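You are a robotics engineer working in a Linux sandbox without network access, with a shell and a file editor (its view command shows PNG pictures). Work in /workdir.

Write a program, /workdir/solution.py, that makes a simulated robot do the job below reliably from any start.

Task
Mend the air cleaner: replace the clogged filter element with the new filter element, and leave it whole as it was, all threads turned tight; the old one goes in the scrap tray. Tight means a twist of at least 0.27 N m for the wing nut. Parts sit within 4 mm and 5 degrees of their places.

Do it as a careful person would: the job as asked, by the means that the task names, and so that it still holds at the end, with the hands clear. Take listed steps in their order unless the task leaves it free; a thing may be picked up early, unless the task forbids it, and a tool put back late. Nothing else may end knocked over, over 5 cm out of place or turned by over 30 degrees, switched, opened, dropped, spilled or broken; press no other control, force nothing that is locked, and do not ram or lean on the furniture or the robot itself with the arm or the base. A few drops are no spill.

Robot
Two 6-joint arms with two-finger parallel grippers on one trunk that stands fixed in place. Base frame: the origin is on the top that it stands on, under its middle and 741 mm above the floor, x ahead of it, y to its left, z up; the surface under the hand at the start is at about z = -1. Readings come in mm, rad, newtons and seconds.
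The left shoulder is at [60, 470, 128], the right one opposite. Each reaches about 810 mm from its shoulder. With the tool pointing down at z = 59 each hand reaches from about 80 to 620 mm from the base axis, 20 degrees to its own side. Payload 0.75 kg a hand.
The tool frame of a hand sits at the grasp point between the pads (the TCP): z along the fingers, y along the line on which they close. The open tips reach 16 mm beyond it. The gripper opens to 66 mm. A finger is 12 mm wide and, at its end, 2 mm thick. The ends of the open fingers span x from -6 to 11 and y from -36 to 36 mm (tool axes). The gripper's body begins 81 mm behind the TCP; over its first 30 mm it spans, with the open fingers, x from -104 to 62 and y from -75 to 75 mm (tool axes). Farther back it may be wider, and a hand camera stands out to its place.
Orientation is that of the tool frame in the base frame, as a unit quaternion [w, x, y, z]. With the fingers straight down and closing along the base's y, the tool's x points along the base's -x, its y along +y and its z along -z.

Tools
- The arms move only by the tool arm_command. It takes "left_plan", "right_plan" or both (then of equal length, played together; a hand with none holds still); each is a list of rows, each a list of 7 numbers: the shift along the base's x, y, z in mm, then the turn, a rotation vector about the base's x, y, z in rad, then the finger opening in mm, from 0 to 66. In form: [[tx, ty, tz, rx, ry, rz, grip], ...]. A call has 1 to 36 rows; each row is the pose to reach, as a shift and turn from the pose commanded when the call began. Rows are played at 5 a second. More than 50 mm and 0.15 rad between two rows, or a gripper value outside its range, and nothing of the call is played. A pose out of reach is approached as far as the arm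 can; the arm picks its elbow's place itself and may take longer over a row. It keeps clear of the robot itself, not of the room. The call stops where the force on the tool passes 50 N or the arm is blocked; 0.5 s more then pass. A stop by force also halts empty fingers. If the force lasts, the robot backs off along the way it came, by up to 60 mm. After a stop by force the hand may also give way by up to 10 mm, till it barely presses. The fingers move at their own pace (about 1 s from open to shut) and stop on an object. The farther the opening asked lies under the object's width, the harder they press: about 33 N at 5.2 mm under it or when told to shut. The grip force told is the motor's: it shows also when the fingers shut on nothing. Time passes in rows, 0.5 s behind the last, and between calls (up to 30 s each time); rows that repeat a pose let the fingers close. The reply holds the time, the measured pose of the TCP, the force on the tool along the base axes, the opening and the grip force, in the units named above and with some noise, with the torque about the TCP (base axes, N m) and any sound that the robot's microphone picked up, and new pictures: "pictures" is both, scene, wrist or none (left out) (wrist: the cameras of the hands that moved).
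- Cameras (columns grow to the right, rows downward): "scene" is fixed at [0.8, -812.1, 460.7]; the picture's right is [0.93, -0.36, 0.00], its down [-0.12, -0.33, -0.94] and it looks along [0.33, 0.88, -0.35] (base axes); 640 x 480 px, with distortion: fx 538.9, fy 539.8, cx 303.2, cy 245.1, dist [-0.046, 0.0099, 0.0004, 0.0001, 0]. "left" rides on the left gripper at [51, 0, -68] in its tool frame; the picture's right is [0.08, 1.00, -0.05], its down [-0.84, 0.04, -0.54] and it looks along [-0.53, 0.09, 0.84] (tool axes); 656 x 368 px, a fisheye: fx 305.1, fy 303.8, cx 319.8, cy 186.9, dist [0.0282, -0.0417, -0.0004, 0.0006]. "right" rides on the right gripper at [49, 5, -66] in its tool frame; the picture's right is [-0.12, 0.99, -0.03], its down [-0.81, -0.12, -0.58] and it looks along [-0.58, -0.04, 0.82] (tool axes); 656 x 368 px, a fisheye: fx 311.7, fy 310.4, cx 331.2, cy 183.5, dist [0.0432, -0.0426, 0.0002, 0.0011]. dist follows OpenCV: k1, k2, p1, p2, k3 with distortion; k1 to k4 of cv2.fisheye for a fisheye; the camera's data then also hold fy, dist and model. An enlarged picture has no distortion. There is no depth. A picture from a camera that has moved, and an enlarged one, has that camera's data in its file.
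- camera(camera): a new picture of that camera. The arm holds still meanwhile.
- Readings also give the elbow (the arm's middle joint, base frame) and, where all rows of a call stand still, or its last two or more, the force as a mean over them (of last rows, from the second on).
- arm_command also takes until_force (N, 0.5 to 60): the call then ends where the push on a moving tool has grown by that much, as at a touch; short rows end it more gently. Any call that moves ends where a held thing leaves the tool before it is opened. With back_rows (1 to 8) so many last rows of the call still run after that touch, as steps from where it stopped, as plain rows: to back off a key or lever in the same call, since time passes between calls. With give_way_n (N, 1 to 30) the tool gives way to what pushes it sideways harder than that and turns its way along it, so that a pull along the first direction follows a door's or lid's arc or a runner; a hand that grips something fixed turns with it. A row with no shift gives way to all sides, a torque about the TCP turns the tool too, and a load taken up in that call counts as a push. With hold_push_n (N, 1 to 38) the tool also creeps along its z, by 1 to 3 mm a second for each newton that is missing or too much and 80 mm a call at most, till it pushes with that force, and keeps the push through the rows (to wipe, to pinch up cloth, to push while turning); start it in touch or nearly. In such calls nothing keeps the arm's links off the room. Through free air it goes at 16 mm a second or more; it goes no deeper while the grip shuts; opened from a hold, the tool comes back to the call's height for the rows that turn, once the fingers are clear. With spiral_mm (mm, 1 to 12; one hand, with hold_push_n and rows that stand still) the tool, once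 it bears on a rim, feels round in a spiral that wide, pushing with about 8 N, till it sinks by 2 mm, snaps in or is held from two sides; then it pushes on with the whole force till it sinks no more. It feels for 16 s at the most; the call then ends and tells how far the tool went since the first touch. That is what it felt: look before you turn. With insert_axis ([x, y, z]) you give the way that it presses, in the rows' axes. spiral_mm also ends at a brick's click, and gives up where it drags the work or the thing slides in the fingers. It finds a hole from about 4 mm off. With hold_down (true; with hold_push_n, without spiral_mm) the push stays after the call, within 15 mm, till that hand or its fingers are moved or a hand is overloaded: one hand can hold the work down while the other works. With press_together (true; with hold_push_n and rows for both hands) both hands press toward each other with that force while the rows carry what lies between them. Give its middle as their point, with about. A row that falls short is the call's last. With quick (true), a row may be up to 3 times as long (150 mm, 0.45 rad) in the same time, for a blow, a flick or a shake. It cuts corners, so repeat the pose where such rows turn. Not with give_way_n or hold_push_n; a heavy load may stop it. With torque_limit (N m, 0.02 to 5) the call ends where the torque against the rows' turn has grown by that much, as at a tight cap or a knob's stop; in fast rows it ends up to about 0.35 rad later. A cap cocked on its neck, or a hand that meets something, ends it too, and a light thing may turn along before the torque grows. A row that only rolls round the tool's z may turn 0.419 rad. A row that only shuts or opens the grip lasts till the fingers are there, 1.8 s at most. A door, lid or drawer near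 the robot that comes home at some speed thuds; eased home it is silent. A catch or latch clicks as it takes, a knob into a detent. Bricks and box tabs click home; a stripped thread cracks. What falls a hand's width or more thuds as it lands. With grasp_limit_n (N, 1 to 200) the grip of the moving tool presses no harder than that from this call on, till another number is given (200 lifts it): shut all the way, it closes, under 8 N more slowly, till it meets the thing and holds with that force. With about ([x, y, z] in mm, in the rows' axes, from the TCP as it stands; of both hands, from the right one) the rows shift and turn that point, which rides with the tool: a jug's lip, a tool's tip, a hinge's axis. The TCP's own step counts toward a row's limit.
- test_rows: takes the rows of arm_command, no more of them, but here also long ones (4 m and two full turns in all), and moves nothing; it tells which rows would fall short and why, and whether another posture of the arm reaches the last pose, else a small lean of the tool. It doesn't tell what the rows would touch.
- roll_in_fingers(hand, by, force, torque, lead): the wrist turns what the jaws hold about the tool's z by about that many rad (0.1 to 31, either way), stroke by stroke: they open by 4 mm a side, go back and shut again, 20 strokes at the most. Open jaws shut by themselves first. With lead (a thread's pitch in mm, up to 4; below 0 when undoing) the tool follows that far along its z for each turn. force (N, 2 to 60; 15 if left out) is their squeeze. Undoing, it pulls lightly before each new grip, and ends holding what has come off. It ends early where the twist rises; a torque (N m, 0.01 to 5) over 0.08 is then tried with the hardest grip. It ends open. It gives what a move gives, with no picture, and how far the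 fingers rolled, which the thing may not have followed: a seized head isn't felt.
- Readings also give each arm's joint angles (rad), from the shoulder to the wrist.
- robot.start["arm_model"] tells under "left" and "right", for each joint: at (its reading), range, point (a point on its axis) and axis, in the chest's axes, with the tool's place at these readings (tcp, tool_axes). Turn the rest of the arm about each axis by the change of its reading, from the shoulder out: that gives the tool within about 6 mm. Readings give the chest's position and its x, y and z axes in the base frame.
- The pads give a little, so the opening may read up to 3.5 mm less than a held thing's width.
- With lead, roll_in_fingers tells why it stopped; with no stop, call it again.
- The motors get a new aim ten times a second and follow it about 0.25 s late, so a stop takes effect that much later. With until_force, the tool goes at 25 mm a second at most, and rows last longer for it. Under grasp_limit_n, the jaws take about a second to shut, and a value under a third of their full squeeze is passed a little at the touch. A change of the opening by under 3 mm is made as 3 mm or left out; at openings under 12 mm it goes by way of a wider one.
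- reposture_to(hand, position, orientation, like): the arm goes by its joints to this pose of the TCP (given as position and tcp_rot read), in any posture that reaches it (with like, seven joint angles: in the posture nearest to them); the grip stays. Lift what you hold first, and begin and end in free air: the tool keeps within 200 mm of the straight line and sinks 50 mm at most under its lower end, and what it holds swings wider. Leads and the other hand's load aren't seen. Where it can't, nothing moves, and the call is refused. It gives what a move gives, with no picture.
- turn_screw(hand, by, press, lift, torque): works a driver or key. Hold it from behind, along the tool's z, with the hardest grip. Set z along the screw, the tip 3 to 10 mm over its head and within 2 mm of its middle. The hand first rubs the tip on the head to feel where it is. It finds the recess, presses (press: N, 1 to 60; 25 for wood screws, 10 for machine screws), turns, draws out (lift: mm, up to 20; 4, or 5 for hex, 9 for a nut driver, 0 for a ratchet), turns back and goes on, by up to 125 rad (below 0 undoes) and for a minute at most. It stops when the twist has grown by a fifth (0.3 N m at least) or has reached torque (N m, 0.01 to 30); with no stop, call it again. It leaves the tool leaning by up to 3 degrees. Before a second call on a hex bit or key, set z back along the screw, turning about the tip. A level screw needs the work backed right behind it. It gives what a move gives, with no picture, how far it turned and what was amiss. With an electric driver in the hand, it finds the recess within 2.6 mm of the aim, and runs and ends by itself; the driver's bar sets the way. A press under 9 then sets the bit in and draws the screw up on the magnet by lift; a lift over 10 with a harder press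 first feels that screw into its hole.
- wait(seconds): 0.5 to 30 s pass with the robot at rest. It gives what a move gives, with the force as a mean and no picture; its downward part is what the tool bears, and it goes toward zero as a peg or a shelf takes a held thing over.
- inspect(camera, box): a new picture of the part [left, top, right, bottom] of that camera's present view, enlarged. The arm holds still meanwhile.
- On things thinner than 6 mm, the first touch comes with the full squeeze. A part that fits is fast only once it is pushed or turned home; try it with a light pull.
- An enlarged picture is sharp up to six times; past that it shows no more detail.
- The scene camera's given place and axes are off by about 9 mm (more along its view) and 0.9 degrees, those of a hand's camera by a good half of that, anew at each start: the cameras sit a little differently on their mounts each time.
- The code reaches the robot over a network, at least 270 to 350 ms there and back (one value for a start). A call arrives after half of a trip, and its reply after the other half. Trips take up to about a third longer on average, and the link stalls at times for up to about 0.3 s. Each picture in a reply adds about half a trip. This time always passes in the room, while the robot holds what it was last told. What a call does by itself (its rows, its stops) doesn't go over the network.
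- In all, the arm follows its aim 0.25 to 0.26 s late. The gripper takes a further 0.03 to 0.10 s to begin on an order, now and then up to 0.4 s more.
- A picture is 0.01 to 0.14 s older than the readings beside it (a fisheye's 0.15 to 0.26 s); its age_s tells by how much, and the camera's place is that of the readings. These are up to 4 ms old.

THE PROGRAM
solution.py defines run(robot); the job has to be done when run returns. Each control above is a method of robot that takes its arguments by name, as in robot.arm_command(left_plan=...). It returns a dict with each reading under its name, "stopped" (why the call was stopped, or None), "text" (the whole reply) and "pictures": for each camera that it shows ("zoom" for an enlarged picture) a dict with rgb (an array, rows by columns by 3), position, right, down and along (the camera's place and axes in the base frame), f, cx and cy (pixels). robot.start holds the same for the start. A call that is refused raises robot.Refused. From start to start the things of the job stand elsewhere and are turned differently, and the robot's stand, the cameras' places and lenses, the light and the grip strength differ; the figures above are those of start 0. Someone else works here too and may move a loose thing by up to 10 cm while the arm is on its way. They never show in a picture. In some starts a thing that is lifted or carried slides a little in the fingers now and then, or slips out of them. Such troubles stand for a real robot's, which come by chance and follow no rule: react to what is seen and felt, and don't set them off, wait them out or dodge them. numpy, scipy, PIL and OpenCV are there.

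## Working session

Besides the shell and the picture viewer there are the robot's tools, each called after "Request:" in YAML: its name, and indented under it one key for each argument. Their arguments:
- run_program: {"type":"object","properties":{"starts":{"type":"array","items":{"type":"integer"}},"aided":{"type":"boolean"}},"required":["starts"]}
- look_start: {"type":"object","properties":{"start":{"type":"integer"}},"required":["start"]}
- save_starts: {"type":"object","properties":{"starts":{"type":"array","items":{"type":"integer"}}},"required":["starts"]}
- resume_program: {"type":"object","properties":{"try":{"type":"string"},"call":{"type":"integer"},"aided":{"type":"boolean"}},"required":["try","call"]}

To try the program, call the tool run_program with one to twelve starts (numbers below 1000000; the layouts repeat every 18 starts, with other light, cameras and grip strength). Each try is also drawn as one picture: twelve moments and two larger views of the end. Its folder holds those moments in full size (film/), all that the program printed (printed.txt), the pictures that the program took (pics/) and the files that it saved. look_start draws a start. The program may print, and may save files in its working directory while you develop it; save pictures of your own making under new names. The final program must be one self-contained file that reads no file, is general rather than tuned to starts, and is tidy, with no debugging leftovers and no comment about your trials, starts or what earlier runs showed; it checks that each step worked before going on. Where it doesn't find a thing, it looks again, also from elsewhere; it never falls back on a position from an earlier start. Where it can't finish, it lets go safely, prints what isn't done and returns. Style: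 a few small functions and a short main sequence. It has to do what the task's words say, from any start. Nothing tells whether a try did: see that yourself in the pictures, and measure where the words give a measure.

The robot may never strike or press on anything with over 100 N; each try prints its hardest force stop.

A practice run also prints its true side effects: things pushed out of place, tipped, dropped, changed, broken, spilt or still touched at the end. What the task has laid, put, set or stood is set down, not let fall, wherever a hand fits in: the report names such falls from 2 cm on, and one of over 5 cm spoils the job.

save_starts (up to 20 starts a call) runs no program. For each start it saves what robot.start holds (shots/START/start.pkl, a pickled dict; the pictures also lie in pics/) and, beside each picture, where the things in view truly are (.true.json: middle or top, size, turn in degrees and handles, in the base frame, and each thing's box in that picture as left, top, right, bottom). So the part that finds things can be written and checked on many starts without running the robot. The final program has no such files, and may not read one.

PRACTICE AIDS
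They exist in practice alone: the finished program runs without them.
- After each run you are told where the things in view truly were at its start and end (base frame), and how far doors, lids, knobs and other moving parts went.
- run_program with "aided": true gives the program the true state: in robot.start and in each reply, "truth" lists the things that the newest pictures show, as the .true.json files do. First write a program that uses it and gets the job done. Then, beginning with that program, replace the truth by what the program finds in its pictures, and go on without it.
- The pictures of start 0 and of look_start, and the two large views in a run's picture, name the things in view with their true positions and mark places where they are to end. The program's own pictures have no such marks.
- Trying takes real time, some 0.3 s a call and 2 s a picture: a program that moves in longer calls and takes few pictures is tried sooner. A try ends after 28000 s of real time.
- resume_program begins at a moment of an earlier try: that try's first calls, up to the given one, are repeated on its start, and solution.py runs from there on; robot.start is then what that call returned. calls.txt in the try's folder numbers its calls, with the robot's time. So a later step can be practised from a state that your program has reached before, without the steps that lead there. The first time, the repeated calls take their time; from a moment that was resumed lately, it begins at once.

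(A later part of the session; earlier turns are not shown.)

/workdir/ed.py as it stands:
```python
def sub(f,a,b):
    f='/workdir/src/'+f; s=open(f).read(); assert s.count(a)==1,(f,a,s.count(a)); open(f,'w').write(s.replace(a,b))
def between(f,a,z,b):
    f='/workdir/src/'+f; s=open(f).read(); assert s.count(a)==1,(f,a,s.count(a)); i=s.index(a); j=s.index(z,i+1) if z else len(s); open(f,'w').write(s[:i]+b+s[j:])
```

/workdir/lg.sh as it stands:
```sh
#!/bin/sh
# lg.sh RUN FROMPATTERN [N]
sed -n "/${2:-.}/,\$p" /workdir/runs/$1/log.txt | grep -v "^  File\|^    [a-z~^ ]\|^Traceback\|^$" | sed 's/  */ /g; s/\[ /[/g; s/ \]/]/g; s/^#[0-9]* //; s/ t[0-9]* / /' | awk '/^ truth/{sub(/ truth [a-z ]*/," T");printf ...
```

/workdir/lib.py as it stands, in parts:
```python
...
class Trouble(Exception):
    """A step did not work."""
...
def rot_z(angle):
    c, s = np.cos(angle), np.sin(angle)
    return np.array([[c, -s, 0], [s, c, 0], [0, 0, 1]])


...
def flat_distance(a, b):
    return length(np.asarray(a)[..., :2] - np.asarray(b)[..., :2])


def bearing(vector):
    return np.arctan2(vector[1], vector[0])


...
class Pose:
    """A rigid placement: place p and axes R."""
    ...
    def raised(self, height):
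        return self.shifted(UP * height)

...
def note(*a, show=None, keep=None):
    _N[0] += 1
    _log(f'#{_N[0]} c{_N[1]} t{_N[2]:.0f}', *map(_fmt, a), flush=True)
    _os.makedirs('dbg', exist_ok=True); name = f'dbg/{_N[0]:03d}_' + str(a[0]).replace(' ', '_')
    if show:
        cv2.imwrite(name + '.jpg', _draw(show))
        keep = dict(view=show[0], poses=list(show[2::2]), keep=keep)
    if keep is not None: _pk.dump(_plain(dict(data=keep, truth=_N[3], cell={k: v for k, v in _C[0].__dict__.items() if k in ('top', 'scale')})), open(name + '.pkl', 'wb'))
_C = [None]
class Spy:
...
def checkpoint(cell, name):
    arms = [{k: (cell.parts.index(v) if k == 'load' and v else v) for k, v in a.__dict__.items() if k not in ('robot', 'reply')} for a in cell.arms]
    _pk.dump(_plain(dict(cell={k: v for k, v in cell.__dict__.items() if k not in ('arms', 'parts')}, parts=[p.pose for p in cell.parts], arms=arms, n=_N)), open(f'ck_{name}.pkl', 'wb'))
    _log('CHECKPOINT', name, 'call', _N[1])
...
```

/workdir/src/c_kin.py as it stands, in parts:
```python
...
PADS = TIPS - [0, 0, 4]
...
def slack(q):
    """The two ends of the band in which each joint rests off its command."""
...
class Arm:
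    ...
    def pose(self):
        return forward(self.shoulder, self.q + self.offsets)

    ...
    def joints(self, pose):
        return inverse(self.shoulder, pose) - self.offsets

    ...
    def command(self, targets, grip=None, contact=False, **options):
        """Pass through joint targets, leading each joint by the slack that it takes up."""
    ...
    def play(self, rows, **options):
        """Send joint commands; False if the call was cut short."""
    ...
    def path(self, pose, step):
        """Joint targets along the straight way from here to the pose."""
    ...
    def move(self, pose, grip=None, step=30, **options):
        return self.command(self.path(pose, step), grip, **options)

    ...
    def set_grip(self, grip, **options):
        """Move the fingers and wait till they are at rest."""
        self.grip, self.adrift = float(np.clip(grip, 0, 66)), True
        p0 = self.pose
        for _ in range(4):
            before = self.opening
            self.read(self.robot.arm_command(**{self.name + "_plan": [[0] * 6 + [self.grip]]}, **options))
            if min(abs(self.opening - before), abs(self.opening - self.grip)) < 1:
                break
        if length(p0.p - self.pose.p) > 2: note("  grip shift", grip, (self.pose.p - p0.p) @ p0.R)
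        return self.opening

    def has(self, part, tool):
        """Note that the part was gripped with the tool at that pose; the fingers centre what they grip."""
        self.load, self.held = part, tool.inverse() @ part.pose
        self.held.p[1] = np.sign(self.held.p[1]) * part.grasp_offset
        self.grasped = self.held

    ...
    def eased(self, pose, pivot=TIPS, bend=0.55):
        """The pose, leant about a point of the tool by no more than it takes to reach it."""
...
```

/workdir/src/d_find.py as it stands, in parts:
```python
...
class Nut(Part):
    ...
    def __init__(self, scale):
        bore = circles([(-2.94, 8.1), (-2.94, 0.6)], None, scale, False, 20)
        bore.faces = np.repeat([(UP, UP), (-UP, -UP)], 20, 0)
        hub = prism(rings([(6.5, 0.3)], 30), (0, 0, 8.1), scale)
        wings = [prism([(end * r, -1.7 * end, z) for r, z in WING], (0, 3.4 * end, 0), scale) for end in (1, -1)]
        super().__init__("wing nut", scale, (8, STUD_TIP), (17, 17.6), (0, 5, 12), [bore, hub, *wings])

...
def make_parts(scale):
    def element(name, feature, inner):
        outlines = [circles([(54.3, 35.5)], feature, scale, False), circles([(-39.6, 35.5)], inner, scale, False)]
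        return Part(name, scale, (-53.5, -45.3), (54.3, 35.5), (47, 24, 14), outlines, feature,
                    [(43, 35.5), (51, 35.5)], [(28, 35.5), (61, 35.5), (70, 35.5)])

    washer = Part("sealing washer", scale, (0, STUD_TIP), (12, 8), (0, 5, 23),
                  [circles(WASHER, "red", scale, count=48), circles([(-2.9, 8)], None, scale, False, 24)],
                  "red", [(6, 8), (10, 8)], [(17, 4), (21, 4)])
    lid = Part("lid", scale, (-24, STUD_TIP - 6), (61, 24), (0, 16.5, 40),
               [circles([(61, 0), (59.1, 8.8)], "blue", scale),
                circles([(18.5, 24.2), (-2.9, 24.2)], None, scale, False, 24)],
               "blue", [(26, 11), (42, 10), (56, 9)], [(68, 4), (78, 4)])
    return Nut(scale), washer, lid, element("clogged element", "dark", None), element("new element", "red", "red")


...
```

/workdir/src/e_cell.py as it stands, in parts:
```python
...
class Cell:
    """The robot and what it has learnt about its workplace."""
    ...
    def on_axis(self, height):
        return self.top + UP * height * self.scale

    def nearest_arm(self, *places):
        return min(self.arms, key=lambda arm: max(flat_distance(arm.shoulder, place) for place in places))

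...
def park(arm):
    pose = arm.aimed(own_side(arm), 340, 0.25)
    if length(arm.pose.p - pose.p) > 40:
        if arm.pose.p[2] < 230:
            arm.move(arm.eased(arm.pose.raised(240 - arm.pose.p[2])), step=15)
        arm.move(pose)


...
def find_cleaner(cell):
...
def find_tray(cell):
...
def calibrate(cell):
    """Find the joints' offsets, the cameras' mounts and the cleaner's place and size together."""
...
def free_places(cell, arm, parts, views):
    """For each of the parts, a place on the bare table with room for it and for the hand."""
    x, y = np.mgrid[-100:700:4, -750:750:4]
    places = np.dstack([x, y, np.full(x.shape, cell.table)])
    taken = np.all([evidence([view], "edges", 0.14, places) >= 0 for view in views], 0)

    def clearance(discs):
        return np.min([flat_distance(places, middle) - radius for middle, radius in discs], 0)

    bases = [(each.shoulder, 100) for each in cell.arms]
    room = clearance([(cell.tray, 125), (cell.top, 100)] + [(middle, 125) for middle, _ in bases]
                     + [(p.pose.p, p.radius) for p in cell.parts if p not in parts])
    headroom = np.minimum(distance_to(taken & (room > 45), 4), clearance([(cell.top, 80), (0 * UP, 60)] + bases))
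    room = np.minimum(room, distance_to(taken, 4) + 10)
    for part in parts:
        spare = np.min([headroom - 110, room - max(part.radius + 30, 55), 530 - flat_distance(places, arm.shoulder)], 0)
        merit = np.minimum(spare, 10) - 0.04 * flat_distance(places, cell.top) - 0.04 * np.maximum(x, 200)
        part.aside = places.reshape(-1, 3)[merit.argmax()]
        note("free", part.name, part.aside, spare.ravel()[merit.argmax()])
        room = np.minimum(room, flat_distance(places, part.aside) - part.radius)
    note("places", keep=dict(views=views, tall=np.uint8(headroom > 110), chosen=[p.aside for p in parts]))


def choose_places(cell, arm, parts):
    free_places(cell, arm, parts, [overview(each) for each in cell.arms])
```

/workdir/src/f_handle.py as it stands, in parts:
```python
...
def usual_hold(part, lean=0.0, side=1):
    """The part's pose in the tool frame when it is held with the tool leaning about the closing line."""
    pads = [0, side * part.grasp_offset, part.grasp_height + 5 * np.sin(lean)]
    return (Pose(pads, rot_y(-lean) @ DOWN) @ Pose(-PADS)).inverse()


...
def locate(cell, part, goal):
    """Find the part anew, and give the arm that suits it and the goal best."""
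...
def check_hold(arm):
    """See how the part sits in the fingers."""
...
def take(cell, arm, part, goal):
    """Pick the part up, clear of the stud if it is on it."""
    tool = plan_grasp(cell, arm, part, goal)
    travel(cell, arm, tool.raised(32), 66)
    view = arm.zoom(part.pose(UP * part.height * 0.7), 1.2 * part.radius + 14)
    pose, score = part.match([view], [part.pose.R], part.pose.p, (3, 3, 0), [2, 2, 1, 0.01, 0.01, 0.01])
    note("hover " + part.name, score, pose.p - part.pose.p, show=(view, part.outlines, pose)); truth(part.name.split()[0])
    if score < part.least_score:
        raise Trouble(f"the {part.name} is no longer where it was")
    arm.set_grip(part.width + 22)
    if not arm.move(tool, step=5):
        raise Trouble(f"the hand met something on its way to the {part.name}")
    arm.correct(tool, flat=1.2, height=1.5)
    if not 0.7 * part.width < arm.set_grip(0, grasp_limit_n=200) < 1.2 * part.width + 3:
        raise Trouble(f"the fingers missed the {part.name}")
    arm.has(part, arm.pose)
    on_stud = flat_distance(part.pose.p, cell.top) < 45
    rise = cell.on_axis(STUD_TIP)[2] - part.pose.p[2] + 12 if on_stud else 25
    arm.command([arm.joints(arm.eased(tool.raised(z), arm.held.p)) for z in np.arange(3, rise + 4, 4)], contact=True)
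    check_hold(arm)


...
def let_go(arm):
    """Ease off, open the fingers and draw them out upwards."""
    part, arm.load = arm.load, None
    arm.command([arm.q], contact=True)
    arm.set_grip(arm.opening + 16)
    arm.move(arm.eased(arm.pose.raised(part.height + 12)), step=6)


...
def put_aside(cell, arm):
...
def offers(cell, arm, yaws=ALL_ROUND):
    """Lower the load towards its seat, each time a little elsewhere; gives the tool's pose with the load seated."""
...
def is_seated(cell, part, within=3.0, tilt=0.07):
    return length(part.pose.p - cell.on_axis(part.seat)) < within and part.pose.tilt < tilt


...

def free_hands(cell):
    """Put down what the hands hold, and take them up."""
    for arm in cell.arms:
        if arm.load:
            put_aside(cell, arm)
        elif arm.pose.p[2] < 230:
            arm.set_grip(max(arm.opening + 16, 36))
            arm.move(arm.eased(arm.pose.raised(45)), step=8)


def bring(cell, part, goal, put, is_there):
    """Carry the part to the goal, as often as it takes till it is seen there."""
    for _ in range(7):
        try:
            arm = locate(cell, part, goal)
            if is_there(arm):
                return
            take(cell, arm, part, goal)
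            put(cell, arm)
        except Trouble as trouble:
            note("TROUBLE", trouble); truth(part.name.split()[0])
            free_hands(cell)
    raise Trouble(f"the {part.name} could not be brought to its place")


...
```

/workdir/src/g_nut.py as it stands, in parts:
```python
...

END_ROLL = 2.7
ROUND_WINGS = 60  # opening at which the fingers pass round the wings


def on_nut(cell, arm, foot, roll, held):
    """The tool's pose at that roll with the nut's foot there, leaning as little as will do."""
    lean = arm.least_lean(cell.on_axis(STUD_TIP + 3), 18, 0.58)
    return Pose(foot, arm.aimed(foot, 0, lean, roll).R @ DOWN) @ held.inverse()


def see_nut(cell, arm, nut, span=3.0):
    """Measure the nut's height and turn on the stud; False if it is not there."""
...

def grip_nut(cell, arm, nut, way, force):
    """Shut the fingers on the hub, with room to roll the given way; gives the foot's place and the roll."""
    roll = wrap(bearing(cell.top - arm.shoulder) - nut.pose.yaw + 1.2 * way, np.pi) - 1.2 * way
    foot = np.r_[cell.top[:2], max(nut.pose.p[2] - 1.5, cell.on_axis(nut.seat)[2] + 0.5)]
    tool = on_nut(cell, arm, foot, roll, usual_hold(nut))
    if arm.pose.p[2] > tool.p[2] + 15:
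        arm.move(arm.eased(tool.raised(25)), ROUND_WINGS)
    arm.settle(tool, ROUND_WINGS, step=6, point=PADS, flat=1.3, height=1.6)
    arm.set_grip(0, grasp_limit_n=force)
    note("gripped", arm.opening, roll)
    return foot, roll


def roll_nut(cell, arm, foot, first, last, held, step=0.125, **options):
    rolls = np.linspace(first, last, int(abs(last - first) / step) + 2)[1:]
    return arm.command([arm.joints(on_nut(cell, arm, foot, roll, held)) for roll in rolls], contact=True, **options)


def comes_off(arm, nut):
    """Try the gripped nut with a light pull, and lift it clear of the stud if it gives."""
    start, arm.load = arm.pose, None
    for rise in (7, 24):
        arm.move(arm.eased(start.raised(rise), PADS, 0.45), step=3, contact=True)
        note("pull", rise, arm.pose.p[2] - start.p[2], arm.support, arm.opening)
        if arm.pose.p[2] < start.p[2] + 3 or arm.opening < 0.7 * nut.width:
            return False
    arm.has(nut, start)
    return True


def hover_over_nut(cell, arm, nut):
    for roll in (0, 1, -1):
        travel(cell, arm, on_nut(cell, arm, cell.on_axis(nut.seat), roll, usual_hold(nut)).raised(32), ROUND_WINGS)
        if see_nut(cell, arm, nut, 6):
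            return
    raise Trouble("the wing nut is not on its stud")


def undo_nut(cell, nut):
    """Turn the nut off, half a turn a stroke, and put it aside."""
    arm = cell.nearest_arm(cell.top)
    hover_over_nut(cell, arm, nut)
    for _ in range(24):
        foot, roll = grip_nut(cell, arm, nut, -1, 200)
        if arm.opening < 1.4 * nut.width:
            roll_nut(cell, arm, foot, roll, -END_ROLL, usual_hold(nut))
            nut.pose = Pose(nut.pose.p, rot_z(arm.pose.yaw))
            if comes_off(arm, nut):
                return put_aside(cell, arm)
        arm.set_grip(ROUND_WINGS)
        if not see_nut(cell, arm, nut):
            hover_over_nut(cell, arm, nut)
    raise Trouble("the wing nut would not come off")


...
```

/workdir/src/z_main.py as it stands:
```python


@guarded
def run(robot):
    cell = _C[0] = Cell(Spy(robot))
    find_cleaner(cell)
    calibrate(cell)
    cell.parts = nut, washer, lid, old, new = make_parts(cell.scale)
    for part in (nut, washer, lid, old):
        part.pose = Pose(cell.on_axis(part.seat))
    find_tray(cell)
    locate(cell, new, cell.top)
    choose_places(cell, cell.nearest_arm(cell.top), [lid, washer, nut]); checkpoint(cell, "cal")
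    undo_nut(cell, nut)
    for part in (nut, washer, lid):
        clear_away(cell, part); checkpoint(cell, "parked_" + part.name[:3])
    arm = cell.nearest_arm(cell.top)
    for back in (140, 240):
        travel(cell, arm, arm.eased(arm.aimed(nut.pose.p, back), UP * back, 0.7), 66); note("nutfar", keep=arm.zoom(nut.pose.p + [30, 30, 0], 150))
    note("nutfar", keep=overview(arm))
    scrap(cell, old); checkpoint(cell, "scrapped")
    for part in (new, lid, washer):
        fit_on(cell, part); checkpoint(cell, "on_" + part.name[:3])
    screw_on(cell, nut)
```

View /tmp/m.jpg

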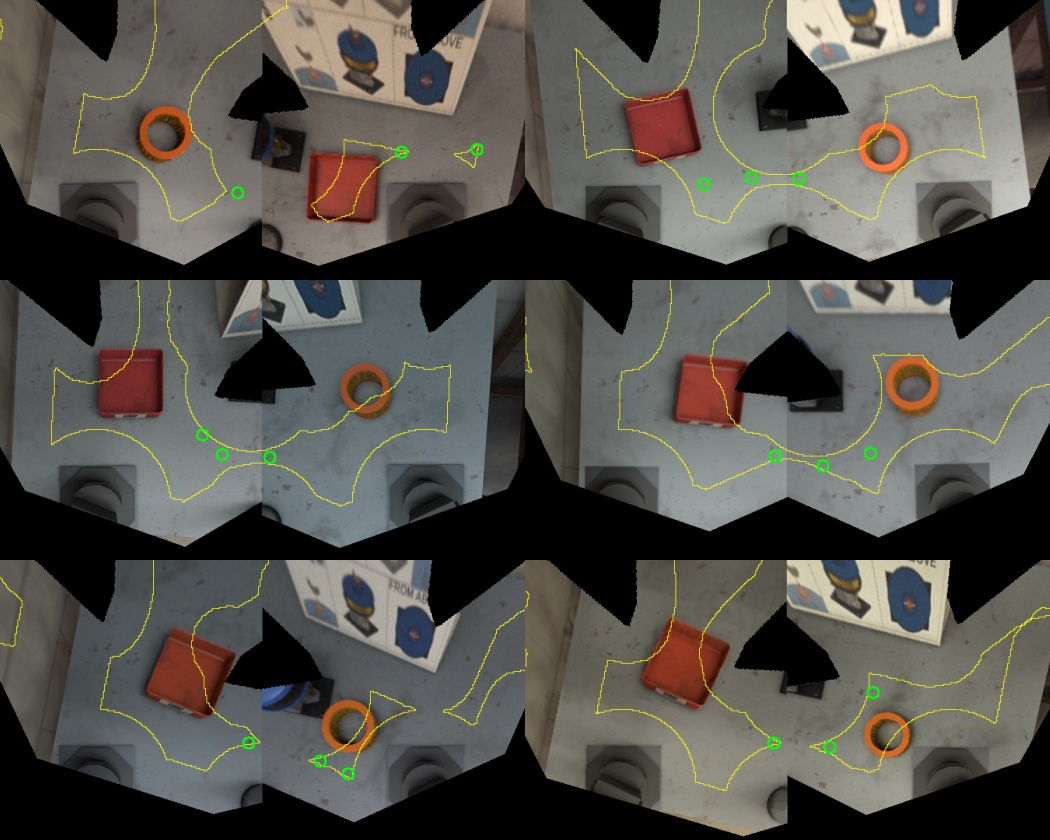

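```bash
cd /workdir && cat > /tmp/e.py <<'E'
import sys; sys.path.insert(0,'/workdir')
from ed import *
sub('e_cell.py','- 0.04 * flat_distance(places, cell.top)','- 0.02 * flat_distance(places, cell.top)')
sub('c_kin.py','''        """Move the fingers and wait till they are at rest."""
''','''        """Take the strain off the arm, move the fingers and wait till they are at rest."""
        self.play([self.q - np.r_[(slack(self.q) + self.slack_error).mean(0)[:5], self.lag[5]]])
''')
sub('f_handle.py','''    arm.command([arm.q], contact=True)
''','')
sub('f_handle.py','"""Ease off, open the fingers and draw them out upwards."""','"""Open the fingers and draw them out upwards."""')
sub('d_find.py','(17, 17.6), (0, 5, 12)','(17, 17.6), (0, 6, 12)')
sub('d_find.py','(12, 8), (0, 5, 23)','(12, 8), (0, 6.3, 23)')
between('g_nut.py','def comes_off(','def hover_over_nut','''def comes_off(arm, nut):
    """Try the gripped nut with a light pull, and lift it clear of the stud if it gives."""
    start, arm.load = arm.pose, None
    for rise in (4, 7, 10, 13, 16):
        arm.move(arm.eased(start.raised(rise), PADS, 0.45), step=3, contact=True)
        if arm.pose.p[2] > start.p[2] + 3 or arm.support < -19:
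            break
    note("pull", rise, arm.pose.p[2] - start.p[2], arm.support, arm.opening)
    if arm.pose.p[2] < start.p[2] + 3:
        return False
    arm.move(arm.eased(start.raised(24), PADS, 0.45), step=3, contact=True)
    if arm.opening > 0.7 * nut.width:
        arm.has(nut, start)
    return arm.load is nut


''')
between('g_nut.py','def undo_nut(',None,'''def unscrew(cell, nut):
    """Turn the nut off, half a turn a stroke, and put it aside."""
    arm = cell.nearest_arm(cell.top)
    hover_over_nut(cell, arm, nut)
    for _ in range(24):
        foot, roll = grip_nut(cell, arm, nut, -1)
        if arm.opening < 1.4 * nut.width:
            roll_nut(cell, arm, foot, roll, -END_ROLL, usual_hold(nut))
            nut.pose = Pose(nut.pose.p, rot_z(arm.pose.yaw))
            if comes_off(arm, nut):
                return free_hands(cell)
        arm.set_grip(ROUND_WINGS)
        if not see_nut(cell, arm, nut):
            hover_over_nut(cell, arm, nut)
    raise Trouble("the wing nut would not come off")


def start_nut(cell, arm):
    """Set the held nut on the stud and turn it till a pull shows that the thread has caught."""
    nut = arm.load
    arm.grasped = arm.held = arm.held @ Pose(R=rot_z(np.pi * (arm.held.R[0, 0] > 0)))
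    for tool in offers(cell, arm, [bearing(cell.top - arm.shoulder) + END_ROLL - 0.3]):
        foot = np.r_[tool(arm.held.p)[:2], nut.pose.p[2] - 2]
        roll_nut(cell, arm, foot, 0.3 - END_ROLL, END_ROLL - 0.3, arm.held)
        check_hold(arm)
        if not comes_off(arm, nut):
            arm.set_grip(ROUND_WINGS)
            return
    raise Trouble("the wing nut would not catch its thread")


def screw_on(cell, nut):
    bring(cell, nut, cell.top, start_nut, lambda arm: is_seated(cell, nut, 7))


def turn_home(cell, arm, nut):
    """One stroke, in steps that shorten as the twist grows; gives the greatest twist."""
    foot, roll = grip_nut(cell, arm, nut, 1)
    twist = 0
    while roll < END_ROLL and twist < TIGHT and 0.7 * nut.width < arm.opening < 1.6 * nut.width:
        goal = min(roll + np.clip(0.45 * (TIGHT + 0.15 - twist), 0.06, 0.4), END_ROLL)
        roll_nut(cell, arm, foot, roll, goal, usual_hold(nut))
        roll, twist = goal, max(twist, -arm.twist)
        if twist > 0.15: note("  twist", roll, arm.twist, arm.opening, arm.support)
    arm.set_grip(ROUND_WINGS)
    return twist


def tighten(cell, nut):
    """Turn the nut till it is felt to be tight and seen to be down on the washer."""
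    arm = cell.nearest_arm(cell.top)
    hover_over_nut(cell, arm, nut)
    for _ in range(24):
        twist = turn_home(cell, arm, nut)
        if not see_nut(cell, arm, nut):
            hover_over_nut(cell, arm, nut)
        if twist >= TIGHT:
            if not is_seated(cell, nut, 2.5):
                raise Trouble("the wing nut binds above its seat")
            return
    raise Trouble("the wing nut would not tighten")
''')
sub('g_nut.py','def grip_nut(cell, arm, nut, way, force):','def grip_nut(cell, arm, nut, way):')
sub('g_nut.py','arm.set_grip(0, grasp_limit_n=force)','arm.set_grip(0, grasp_limit_n=200)')
sub('g_nut.py','''held, step=0.125, **options):
    rolls = np.linspace(first, last, int(abs(last - first) / step) + 2)[1:]
    return arm.command([arm.joints(on_nut(cell, arm, foot, roll, held)) for roll in rolls], contact=True, **options)''','''held):
    rolls = np.linspace(first, last, int(abs(last - first) / 0.125) + 2)[1:]
    arm.command([arm.joints(on_nut(cell, arm, foot, roll, held)) for roll in rolls], contact=True)''')
sub('g_nut.py','END_ROLL = 2.7\n','END_ROLL = 2.7\nTIGHT = 0.65  # N m as read: the 0.27 asked for, the wrist\'s own friction and a margin\n')
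between('f_handle.py','def free_hands(','def bring(','''def free_hands(cell):
    """Put down what the hands hold, and take them up."""
    for arm in cell.arms:
        try:
            if arm.load:
                put_aside(cell, arm)
        except Trouble as trouble:
            note("TROUBLE", trouble)
            if arm.load:
                raise
        if arm.pose.p[2] < 230:
            arm.set_grip(max(arm.opening + 16, 36))
            arm.move(arm.eased(arm.pose.raised(45)), step=8)


''')
open('/workdir/src/z_main.py','w').write('''

# ---------------------------------------------------------------- the job

def survey(cell):
    """Measure the arms and find the cleaner, the tray, the new element and room for the parts."""
    find_cleaner(cell)
    calibrate(cell)
    cell.parts = nut, washer, lid, old, new = make_parts(cell.scale)
    for part in (nut, washer, lid, old):
        part.pose = Pose(cell.on_axis(part.seat))
    find_tray(cell)
    locate(cell, new, cell.top)
    choose_places(cell, cell.nearest_arm(cell.top), [lid, washer, nut]); checkpoint(cell, "cal")
    return cell.parts


def withdraw(cell):
    free_hands(cell)
    for arm in sorted(cell.arms, key=lambda arm: arm.pose.p[2]):
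        park(arm)


@guarded
def run(robot):
    cell = _C[0] = Cell(Spy(robot))
    steps = []
    try:
        nut, washer, lid, old, new = survey(cell)
        steps = [(unscrew, nut), (clear_away, nut), (clear_away, washer), (clear_away, lid), (scrap, old),
                 (fit_on, new), (fit_on, lid), (fit_on, washer), (screw_on, nut), (tighten, nut)]
        while steps:
            step, part = steps[0]
            step(cell, part); checkpoint(cell, step.__name__ + "_" + part.name[:3])
            steps.pop(0)
    except (Trouble, robot.Refused) as trouble:
        left = [f"{step.__name__.replace('_', ' ')} the {part.name}" for step, part in steps]
        print(f"Stopped: {trouble}. Not done: {', '.join(left) or 'the whole job'}."); note("STOPPED", trouble)
    try:
        withdraw(cell)
    except (Trouble, robot.Refused) as trouble:
        print(f"The hands are not clear: {trouble}.")
''')
E
python3 /tmp/e.py; sh build.sh; cp src/z_main.py main_full.py
```

```text
(no output)
```

Request:
run_program:
  starts: [1,2,4,6,8,9,10,11,12,14,15,17]
  aided: true

```text
start 1: the program ran to its end; ended at 212 s after 110 calls; force stops 0; side effects: ac nut was turned back after it was tightened; picture: runs/021_start1/film.png
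truly, at the start (base frame, mm): new filter element middle [400.0, -213.0, 18.0], turned 64.0 degrees; air cleaner lid middle [371.0, -53.0, 117.0], turned -89.0 degrees; sealing washer middle [371.0, -53.0, 134.0], turned -89.0 degrees; wing nut middle [371.0, -53.0, 148.0], turned -89.0 degrees; clogged filter element middle [371.0, -53.0, 91.0], turned -89.0 degrees; scrap top [343.0, 283.0, 2.0], turned -88.0 degrees; scrap tray middle [343.0, 283.0, 13.0], turned -88.0 degrees; air cleaner leaflet middle [641.0, -190.0, 141.0], turned -91.0 degrees
truly, at the end (base frame, mm): new filter element middle [400.0, -213.0, 18.0], turned 64.0 degrees; air cleaner lid middle [371.0, -52.0, 117.0], turned -89.0 degrees; sealing washer middle [371.0, -52.0, 134.0], turned -89.0 degrees; wing nut middle [371.0, -53.0, 149.0], turned -146.0 degrees; clogged filter element middle [371.0, -53.0, 91.0], turned -89.0 degrees; scrap top [343.0, 283.0, 2.0], turned -88.0 degrees; scrap tray middle [343.0, 283.0, 13.0], turned -88.0 degrees
Stopped: the wing nut could not be brought to its place. Not done: clear away the wing nut, clear away the sealing washer, clear away the lid, scrap the clogged element, fit on the new element, fit on the lid, fit on the sealing washer, screw on the wing nut, tighten the wing nut.

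start 2: the program ran to its end; ended at 1224 s after 685 calls; force stops 0; side effects: none; picture: runs/021_start2/film.png
truly, at the start (base frame, mm): new filter element middle [267.0, -240.0, 19.0], turned 62.0 degrees; air cleaner lid middle [340.0, 51.0, 128.0], turned -89.0 degrees; sealing washer middle [340.0, 51.0, 147.0], turned -89.0 degrees; wing nut middle [340.0, 51.0, 163.0], turned -34.0 degrees; clogged filter element middle [340.0, 51.0, 100.0], turned -89.0 degrees; scrap top [316.0, 375.0, 1.0], turned -75.0 degrees; scrap tray middle [316.0, 375.0, 12.0], turned -75.0 degrees; air cleaner leaflet middle [564.0, -210.0, 135.0], turned -82.0 degrees
truly, at the end (base frame, mm): new filter element middle [340.0, 52.0, 100.0], turned 152.0 degrees; air cleaner lid middle [340.0, 51.0, 128.0], turned -109.0 degrees; sealing washer middle [340.0, 51.0, 147.0], turned -96.0 degrees; wing nut middle [340.0, 51.0, 162.0], turned -6.0 degrees; clogged filter element middle [316.0, 372.0, 22.0], turned -48.0 degrees; scrap top [316.0, 375.0, 1.0], turned -75.0 degrees; scrap tray middle [316.0, 375.0, 12.0], turned -75.0 degrees

start 4: the program ran to its end; ended at 336 s after 169 calls; force stops 0; side effects: ac nut was turned back after it was tightened; picture: runs/021_start4/film.png
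truly, at the start (base frame, mm): new filter element middle [282.0, -337.0, 18.0], turned -145.0 degrees; air cleaner lid middle [338.0, -73.0, 131.0], turned -95.0 degrees; sealing washer middle [338.0, -73.0, 151.0], turned -95.0 degrees; wing nut middle [338.0, -73.0, 167.0], turned -95.0 degrees; clogged filter element middle [338.0, -73.0, 102.0], turned -95.0 degrees; scrap top [319.0, 241.0, -1.0], turned -92.0 degrees; air cleaner leaflet middle [595.0, -200.0, 131.0], turned -95.0 degrees; scrap tray middle [319.0, 241.0, 10.0], turned -92.0 degrees
truly, at the end (base frame, mm): new filter element middle [282.0, -337.0, 18.0], turned -145.0 degrees; air cleaner lid middle [338.0, -73.0, 131.0], turned -95.0 degrees; sealing washer middle [338.0, -73.0, 151.0], turned -95.0 degrees; wing nut middle [338.0, -73.0, 170.0], turned 30.0 degrees; clogged filter element middle [338.0, -73.0, 102.0], turned -95.0 degrees; scrap top [319.0, 241.0, -1.0], turned -92.0 degrees; scrap tray middle [319.0, 241.0, 10.0], turned -92.0 degrees
Stopped: the wing nut could not be brought to its place. Not done: clear away the wing nut, clear away the sealing washer, clear away the lid, scrap the clogged element, fit on the new element, fit on the lid, fit on the sealing washer, screw on the wing nut, tighten the wing nut.

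start 6: the program ran to its end; ended at 1218 s after 705 calls; force stops 0; side effects: none; picture: runs/021_start6/film.png
truly, at the start (base frame, mm): new filter element middle [313.0, -379.0, 15.0], turned -151.0 degrees; air cleaner lid middle [351.0, 28.0, 112.0], turned -95.0 degrees; sealing washer middle [351.0, 28.0, 129.0], turned -95.0 degrees; wing nut middle [351.0, 28.0, 143.0], turned 126.0 degrees; clogged filter element middle [351.0, 28.0, 87.0], turned -95.0 degrees; scrap top [340.0, 348.0, -1.0], turned -99.0 degrees; scrap tray middle [340.0, 348.0, 12.0], turned -99.0 degrees; air cleaner leaflet middle [616.0, -149.0, 120.0], turned -88.0 degrees
truly, at the end (base frame, mm): new filter element middle [351.0, 28.0, 87.0], turned 167.0 degrees; air cleaner lid middle [351.0, 27.0, 112.0], turned -84.0 degrees; sealing washer middle [351.0, 28.0, 129.0], turned 164.0 degrees; wing nut middle [351.0, 28.0, 143.0], turned -134.0 degrees; clogged filter element middle [340.0, 348.0, 19.0], turned -83.0 degrees; scrap top [340.0, 348.0, -1.0], turned -99.0 degrees; scrap tray middle [340.0, 348.0, 12.0], turned -99.0 degrees

start 8: the program ran to its end; ended at 1394 s after 776 calls; force stops 0; side effects: none; picture: runs/021_start8/film.png
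truly, at the start (base frame, mm): new filter element middle [294.0, -240.0, 17.0], turned -176.0 degrees; air cleaner lid middle [318.0, 5.0, 120.0], turned -97.0 degrees; sealing washer middle [318.0, 5.0, 137.0], turned -97.0 degrees; wing nut middle [318.0, 5.0, 152.0], turned -97.0 degrees; clogged filter element middle [318.0, 5.0, 93.0], turned -97.0 degrees; scrap top [337.0, 314.0, 1.0], turned -103.0 degrees; scrap tray middle [337.0, 314.0, 14.0], turned -103.0 degrees; air cleaner leaflet middle [616.0, -151.0, 138.0], turned -98.0 degrees
truly, at the end (base frame, mm): new filter element middle [319.0, 6.0, 93.0], turned -125.0 degrees; air cleaner lid middle [319.0, 4.0, 120.0], turned -107.0 degrees; sealing washer middle [318.0, 5.0, 137.0], turned -173.0 degrees; wing nut middle [318.0, 5.0, 152.0], turned 6.0 degrees; clogged filter element middle [343.0, 317.0, 21.0], turned -93.0 degrees; scrap top [335.0, 305.0, 1.0], turned -107.0 degrees; scrap tray middle [335.0, 305.0, 14.0], turned -107.0 degrees

start 9: the program ran to its end; ended at 1087 s after 545 calls; force stops 0; side effects: none; picture: runs/021_start9/film.png
truly, at the start (base frame, mm): new filter element middle [359.0, -443.0, 22.0], turned -131.0 degrees; air cleaner lid middle [359.0, 12.0, 134.0], turned -78.0 degrees; sealing washer middle [359.0, 12.0, 153.0], turned -78.0 degrees; wing nut middle [359.0, 12.0, 169.0], turned -78.0 degrees; clogged filter element middle [359.0, 12.0, 105.0], turned -78.0 degrees; scrap top [274.0, 328.0, 4.0], turned -81.0 degrees; scrap tray middle [274.0, 328.0, 16.0], turned -81.0 degrees
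truly, at the end (base frame, mm): new filter element middle [359.0, -443.0, 22.0], turned -131.0 degrees; air cleaner lid middle [159.0, 95.0, 14.0], turned -99.0 degrees; sealing washer middle [109.0, 227.0, 4.0], turned -98.0 degrees; wing nut middle [169.0, -42.0, 10.0], turned 141.0 degrees; clogged filter element middle [275.0, 328.0, 26.0], turned -18.0 degrees; scrap top [274.0, 328.0, 4.0], turned -81.0 degrees; scrap tray middle [274.0, 328.0, 16.0], turned -81.0 degrees
Stopped: the clogged element could not be brought to its place. Not done: scrap the clogged element, fit on the new element, fit on the lid, fit on the sealing washer, screw on the wing nut, tighten the wing nut.

start 10: the program ran to its end; ended at 1004 s after 498 calls; force stops 0; side effects: none; picture: runs/021_start10/film.png
truly, at the start (base frame, mm): new filter element middle [227.0, -280.0, 20.0], turned -167.0 degrees; air cleaner lid middle [277.0, -77.0, 129.0], turned -83.0 degrees; sealing washer middle [277.0, -77.0, 148.0], turned -83.0 degrees; wing nut middle [277.0, -77.0, 164.0], turned 50.0 degrees; clogged filter element middle [277.0, -77.0, 101.0], turned -83.0 degrees; scrap top [214.0, 250.0, 2.0], turned -84.0 degrees; air cleaner leaflet middle [535.0, -262.0, 133.0], turned -87.0 degrees; scrap tray middle [214.0, 250.0, 15.0], turned -84.0 degrees
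truly, at the end (base frame, mm): new filter element middle [227.0, -280.0, 20.0], turned -167.0 degrees; air cleaner lid middle [91.0, -165.0, 12.0], turned -23.0 degrees; sealing washer middle [277.0, -405.0, 3.0], turned -131.0 degrees; wing nut middle [285.0, -486.0, 9.0], turned 180.0 degrees; clogged filter element middle [277.0, -77.0, 101.0], turned -83.0 degrees; scrap top [214.0, 250.0, 2.0], turned -84.0 degrees; scrap tray middle [214.0, 250.0, 15.0], turned -84.0 degrees; air cleaner leaflet middle [535.0, -262.0, 133.0], turned -87.0 degrees
Stopped: the clogged element could not be brought to its place. Not done: scrap the clogged element, fit on the new element, fit on the lid, fit on the sealing washer, screw on the wing nut, tighten the wing nut.

start 11: the program ran to its end; ended at 481 s after 244 calls; force stops 0; side effects: ac nut was turned back after it was tightened; picture: runs/021_start11/film.png
truly, at the start (base frame, mm): new filter element middle [235.0, -315.0, 13.0], turned 39.0 degrees; air cleaner lid middle [313.0, 20.0, 121.0], turned -95.0 degrees; sealing washer middle [313.0, 20.0, 140.0], turned -95.0 degrees; wing nut middle [313.0, 20.0, 155.0], turned -95.0 degrees; clogged filter element middle [313.0, 20.0, 93.0], turned -95.0 degrees; scrap top [327.0, 346.0, -5.0], turned -84.0 degrees; air cleaner leaflet middle [571.0, -217.0, 124.0], turned -94.0 degrees; scrap tray middle [327.0, 346.0, 6.0], turned -84.0 degrees
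truly, at the end (base frame, mm): new filter element middle [235.0, -315.0, 13.0], turned 39.0 degrees; air cleaner lid middle [312.0, 20.0, 121.0], turned -95.0 degrees; sealing washer middle [312.0, 20.0, 140.0], turned -86.0 degrees; wing nut middle [313.0, 20.0, 161.0], turned 92.0 degrees; clogged filter element middle [313.0, 20.0, 93.0], turned -95.0 degrees; scrap top [327.0, 346.0, -5.0], turned -84.0 degrees; scrap tray middle [327.0, 346.0, 6.0], turned -84.0 degrees
Stopped: the wing nut could not be brought to its place. Not done: clear away the wing nut, clear away the sealing washer, clear away the lid, scrap the clogged element, fit on the new element, fit on the lid, fit on the sealing washer, screw on the wing nut, tighten the wing nut.

start 12: the program ran to its end; ended at 1310 s after 748 calls; force stops 1, the hardest at 50 N; side effects: none; picture: runs/021_start12/film.png
truly, at the start (base frame, mm): new filter element middle [324.0, -290.0, 17.0], turned 177.0 degrees; air cleaner lid middle [296.0, -101.0, 115.0], turned -97.0 degrees; sealing washer middle [296.0, -101.0, 132.0], turned -97.0 degrees; wing nut middle [296.0, -101.0, 146.0], turned -97.0 degrees; clogged filter element middle [296.0, -101.0, 89.0], turned -97.0 degrees; scrap top [314.0, 219.0, 1.0], turned -102.0 degrees; air cleaner leaflet middle [519.0, -423.0, 127.0], turned -109.0 degrees; scrap tray middle [314.0, 219.0, 12.0], turned -102.0 degrees
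truly, at the end (base frame, mm): new filter element middle [297.0, -100.0, 89.0], turned -164.0 degrees; air cleaner lid middle [296.0, -100.0, 115.0], turned -84.0 degrees; sealing washer middle [296.0, -100.0, 132.0], turned -91.0 degrees; wing nut middle [296.0, -101.0, 146.0], turned -106.0 degrees; clogged filter element middle [319.0, 217.0, 21.0], turned -37.0 degrees; scrap top [314.0, 217.0, 1.0], turned -102.0 degrees; scrap tray middle [314.0, 217.0, 12.0], turned -102.0 degrees; air cleaner leaflet middle [519.0, -423.0, 127.0], turned -109.0 degrees

start 14: the program ran to its end; ended at 2 s after 3 calls; force stops 0; side effects: none; picture: runs/021_start14/film.png
truly, at the start (base frame, mm): new filter element middle [333.0, -396.0, 17.0], turned -103.0 degrees; air cleaner lid middle [384.0, -79.0, 130.0], turned -90.0 degrees; sealing washer middle [384.0, -79.0, 149.0], turned -90.0 degrees; wing nut middle [384.0, -79.0, 165.0], turned -90.0 degrees; clogged filter element middle [384.0, -79.0, 101.0], turned -90.0 degrees; scrap top [363.0, 249.0, -1.0], turned -83.0 degrees; scrap tray middle [363.0, 249.0, 10.0], turned -83.0 degrees; air cleaner leaflet middle [654.0, -264.0, 118.0], turned -111.0 degrees
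truly, at the end (base frame, mm): new filter element middle [333.0, -396.0, 17.0], turned -103.0 degrees; air cleaner lid middle [384.0, -79.0, 130.0], turned -90.0 degrees; sealing washer middle [384.0, -79.0, 149.0], turned -90.0 degrees; wing nut middle [384.0, -79.0, 165.0], turned -90.0 degrees; clogged filter element middle [384.0, -79.0, 101.0], turned -90.0 degrees; scrap top [363.0, 249.0, -1.0], turned -83.0 degrees; scrap tray middle [363.0, 249.0, 10.0], turned -83.0 degrees; air cleaner leaflet middle [654.0, -264.0, 118.0], turned -111.0 degrees
Stopped: 66.1 is not a number from 0 to 66. Not done: the whole job.
The hands are not clear: 66.1 is not a number from 0 to 66.

start 15: the program ran to its end; ended at 1341 s after 746 calls; force stops 0; side effects: none; picture: runs/021_start15/film.png
truly, at the start (base frame, mm): new filter element middle [136.0, -234.0, 16.0], turned 109.0 degrees; air cleaner lid middle [255.0, -48.0, 124.0], turned -87.0 degrees; sealing washer middle [255.0, -48.0, 142.0], turned -87.0 degrees; wing nut middle [255.0, -48.0, 157.0], turned -87.0 degrees; clogged filter element middle [255.0, -48.0, 96.0], turned -87.0 degrees; scrap top [229.0, 266.0, -1.0], turned -100.0 degrees; air cleaner leaflet middle [488.0, -353.0, 132.0], turned -93.0 degrees; scrap tray middle [229.0, 266.0, 11.0], turned -100.0 degrees
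truly, at the end (base frame, mm): new filter element middle [257.0, -47.0, 96.0], turned 112.0 degrees; air cleaner lid middle [256.0, -47.0, 124.0], turned -90.0 degrees; sealing washer middle [255.0, -48.0, 142.0], turned -82.0 degrees; wing nut middle [255.0, -48.0, 157.0], turned -66.0 degrees; clogged filter element middle [229.0, 262.0, 20.0], turned -114.0 degrees; scrap top [229.0, 266.0, -1.0], turned -100.0 degrees; scrap tray middle [229.0, 266.0, 11.0], turned -100.0 degrees; air cleaner leaflet middle [488.0, -353.0, 132.0], turned -93.0 degrees

start 17: the program ran to its end; ended at 1264 s after 734 calls; force stops 0; side effects: none; picture: runs/021_start17/film.png
truly, at the start (base frame, mm): new filter element middle [138.0, -307.0, 13.0], turned 85.0 degrees; air cleaner lid middle [328.0, -98.0, 126.0], turned -99.0 degrees; sealing washer middle [328.0, -98.0, 145.0], turned -99.0 degrees; wing nut middle [328.0, -98.0, 163.0], turned 144.0 degrees; clogged filter element middle [328.0, -98.0, 97.0], turned -99.0 degrees; scrap top [354.0, 252.0, -5.0], turned -101.0 degrees; air cleaner leaflet middle [501.0, -402.0, 114.0], turned -106.0 degrees; scrap tray middle [354.0, 252.0, 7.0], turned -101.0 degrees
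truly, at the end (base frame, mm): new filter element middle [328.0, -97.0, 97.0], turned 65.0 degrees; air cleaner lid middle [328.0, -97.0, 126.0], turned -79.0 degrees; sealing washer middle [327.0, -99.0, 145.0], turned -89.0 degrees; wing nut middle [328.0, -98.0, 161.0], turned -6.0 degrees; clogged filter element middle [354.0, 253.0, 17.0], turned -40.0 degrees; scrap top [354.0, 252.0, -5.0], turned -101.0 degrees; air cleaner leaflet middle [501.0, -402.0, 114.0], turned -106.0 degrees; scrap tray middle [354.0, 252.0, 7.0], turned -101.0 degrees
```

```bash
cd /workdir; for s in 1 4 11; do echo "== $s"; ./lg.sh 021_start$s "CHECKPOINT cal" 900 | grep -B9 -A5 -m1 "TROUBLE" | cut -c1-160; done
```

```text
== 1

CHECKPOINT cal call 61
c63 nut 0.57 [0. 0. -0.7] 89.95 T[371.0, -53.0, 148.0] yaw -89.0 tilt 0 [138.0, 157.0]
c69 gripped 12.2 2.5
c74 pull 10 3.42 -20.0 12.7
 ! c77 stopped in row 2 (right hand): the held thing left the tool; the commanded pose is now the measured one
c77 TROUBLE the wing nut slipped out of the fingers
CHECKPOINT unscrew_win call 81
c85 measured wing nut 0.07 [372.47 -53.74 179.95] [-3.71 -2.97 -3.06] 0.08 T[371.0, -53.0, 149.0] yaw -146.0 tilt 0 [139.0, 158.0]
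c85 TROUBLE the wing nut was not found T[371.0, -53.0, 149.0] yaw -146.0 tilt 0 [139.0, 158.0]
c89 measured wing nut 0.06 [371.96 -54.92 178.31] [-4.22 -4.14 -4.7] 0.15 T[371.0, -53.0, 149.0] yaw -146.0 tilt 0 [139.0, 158.0]
c89 TROUBLE the wing nut was not found T[371.0, -53.0, 149.0] yaw -146.0 tilt 0 [139.0, 158.0]
== 4
c105 pull 4 0.1 -19.8 13.9
c108 nut 0.58 [0. 0. 2.8] 29.22 T[338.0, -73.0, 169.0] yaw 29.0 tilt 0 [158.0, 180.0]
c113 gripped 13.9 0.44
c118 pull 13 3.45 -15.3 13.9
 ! c119 stopped in row 7 (right hand): the held thing left the tool; the commanded pose is now the measured one
c122 nut 0.65 [-0.4 0. 1.4] 22.92 T[338.0, -73.0, 170.0] yaw -156.0 tilt 0 [159.0, 181.0]
c129 gripped 13.9 0.55
c133 pull 10 3.8 -19.1 13.9
 ! c136 stopped in row 3 (right hand): the held thing left the tool; the commanded pose is now the measured one
c136 TROUBLE the wing nut slipped out of the fingers
CHECKPOINT unscrew_win call 140
c144 measured wing nut 0.13 [338.99 -85.88 191.5] [-1.72 -12.49 -1.15] 0.06 T[338.0, -73.0, 170.0] yaw 30.0 tilt 0 [159.0, 181.0]
c144 TROUBLE the wing nut was not found T[338.0, -73.0, 170.0] yaw 30.0 tilt 0 [159.0, 181.0]
c148 measured wing nut 0.13 [327.96 -74.11 195.92] [-12.74 -0.71 3.27] 0.01 T[338.0, -73.0, 170.0] yaw 30.0 tilt 0 [159.0, 181.0]
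c148 TROUBLE the wing nut was not found T[338.0, -73.0, 170.0] yaw 30.0 tilt 0 [159.0, 181.0]
== 11
c180 gripped 13.3 0.92
c183 pull 7 2.66 -27.5 13.6
c186 nut 0.64 [-0.8 0.4 3.5] 91.67 T[313.0, 20.0, 160.0] yaw 93.0 tilt 0 [149.0, 170.0]
c192 gripped 13.3 0.47
c196 pull 10 1.74 -26.9 13.6
c199 nut 0.68 [-0.8 0. 4.2] 91.67 T[313.0, 20.0, 160.0] yaw -86.0 tilt 0 [150.0, 171.0]
c204 gripped 13.3 0.47
c208 pull 10 3.89 -27.5 13.6
 ! c211 stopped in row 3 (left hand): the held thing left the tool; the commanded pose is now the measured one
c211 TROUBLE the wing nut slipped out of the fingers
CHECKPOINT unscrew_win call 215
c219 measured wing nut 0.16 [306.43 32.53 180.64] [3.86 9.62 4.45] 0.06 T[313.0, 20.0, 161.0] yaw 92.0 tilt 0 [150.0, 171.0]
c219 TROUBLE the wing nut was not found T[313.0, 20.0, 161.0] yaw 92.0 tilt 0 [150.0, 171.0]
c223 measured wing nut 0.17 [306.39 32.5 180.81] [3.82 9.58 4.62] 0.01 T[313.0, 20.0, 161.0] yaw 92.0 tilt 0 [150.0, 171.0]
c223 TROUBLE the wing nut was not found T[313.0, 20.0, 161.0] yaw 92.0 tilt 0 [150.0, 171.0]
```

```bash
cd /workdir && for s in 9 10; do echo "== $s"; ./lg.sh 021_start$s "CHECKPOINT clear_away_lid" 900 | head -24 | cut -c1-160; done; echo; for s in 2 6 8 12 15 17; do echo "== $s"; ./lg.sh 021_start$s . 900 | grep "TROUBLE\| ! \|corrected" | cut -c1-160; done
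```

```text
== 9

CHECKPOINT clear_away_lid call 289
c294 measured clogged element 0.0 [358.43 13.89 84.43] [-0.19 0.39 0.87] 3.0 T[359.0, 12.0, 105.0] yaw -78.0 tilt 0 [82.0, 127.0]
c297 spotted clogged element [376. -56. 1.45] 0.22
c299 spotted clogged element [496. 56. 1.45] 0.15
c302 spotted clogged element [496. 8. 1.45] 0.15
c305 spotted clogged element [96. -360. 1.45] 0.09
c308 spotted clogged element [412. -80. 1.45] 0.16
c311 spotted clogged element [132. 364. 1.45] 0.03
c314 spotted clogged element [80. -456. 1.45] 0.02
c317 spotted clogged element [80. -456. 1.45] 0.02
c320 spotted clogged element [344. 72. 1.45] 0.17
c320 TROUBLE the clogged element was not found T[359.0, 12.0, 105.0] yaw -78.0 tilt 0 [82.0, 127.0]
c325 measured clogged element 0.0 [358.43 13.46 84.22] [-0.19 -0.04 0.67] 0.26 T[359.0, 12.0, 105.0] yaw -78.0 tilt 0 [82.0, 127.0]
c328 spotted clogged element [376. -56. 1.45] 0.22
c330 spotted clogged element [496. 56. 1.45] 0.1
c333 spotted clogged element [496. 12. 1.45] 0.13
c336 spotted clogged element [128. 360. 1.45] 0.14
c339 spotted clogged element [412. -80. 1.45] 0.15
c342 spotted clogged element [128. 365.33 1.45] 0.1
c345 spotted clogged element [120. 464. 1.45] 0.1
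c348 spotted clogged element [80. -456. 1.45] 0.03
c351 spotted clogged element [472. -112. 1.45] 0.15
c351 TROUBLE the clogged element was not found T[359.0, 12.0, 105.0] yaw -78.0 tilt 0 [82.0, 127.0]
== 10

CHECKPOINT clear_away_lid call 272
c278 measured clogged element 0.0 [271.73 -70.84 88.94] [-2.97 6.97 8.55] 1.93 T[277.0, -77.0, 101.0] yaw -83.0 tilt 0 [79.0, 122.0]
c282 spotted clogged element [96. -456. 0.71] 0.19
c284 spotted clogged element [384. -64. 0.71] 0.12
c287 spotted clogged element [288. -184. 0.71] 0.11
c290 spotted clogged element [296. -136. 0.71] 0.14
c293 spotted clogged element [280. -144. 0.71] 0.13
c296 spotted clogged element [272. -96. 0.71] 0.03
c299 spotted clogged element [72. -456. 0.71] 0.12
c302 spotted clogged element [72. -456. 0.71] 0.12
c305 spotted clogged element [72. -448. 0.71] 0.02
c305 TROUBLE the clogged element was not found T[277.0, -77.0, 101.0] yaw -83.0 tilt 0 [79.0, 122.0]
c310 measured clogged element 0.0 [272.08 -71.39 88.07] [-2.62 6.43 7.67] 2.52 T[277.0, -77.0, 101.0] yaw -83.0 tilt 0 [79.0, 122.0]
c314 spotted clogged element [96. -456. 0.71] 0.2
c316 spotted clogged element [384. -64. 0.71] 0.11
c319 spotted clogged element [288. -184. 0.71] 0.08
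c322 spotted clogged element [288. -104. 0.71] 0.04
c325 spotted clogged element [96. -376. 0.71] 0.18
c328 spotted clogged element [280. 8. 0.71] 0.06
c331 spotted clogged element [72. -456. 0.71] 0.11
c334 spotted clogged element [72. -456. 0.71] 0.11
c337 spotted clogged element [272. -128. 0.71] 0.02
c337 TROUBLE the clogged element was not found T[277.0, -77.0, 101.0] yaw -83.0 tilt 0 [79.0, 122.0]

== 2
== 6
== 8
== 12
c389 TROUBLE the lid is no longer where it was T[85.0, -150.0, 10.0] yaw -76.0 tilt 0 [-3.0, 22.0]
 ! c410 stopped in row 2 (right hand): the force on the tool passed its limit at 50 N (the readings are from after the stop); the commande
c410 TROUBLE the lid slipped out of the fingers T[100.0, -154.0, 10.0] yaw -73.0 tilt 0 [-3.0, 22.0]
== 15
== 17
```

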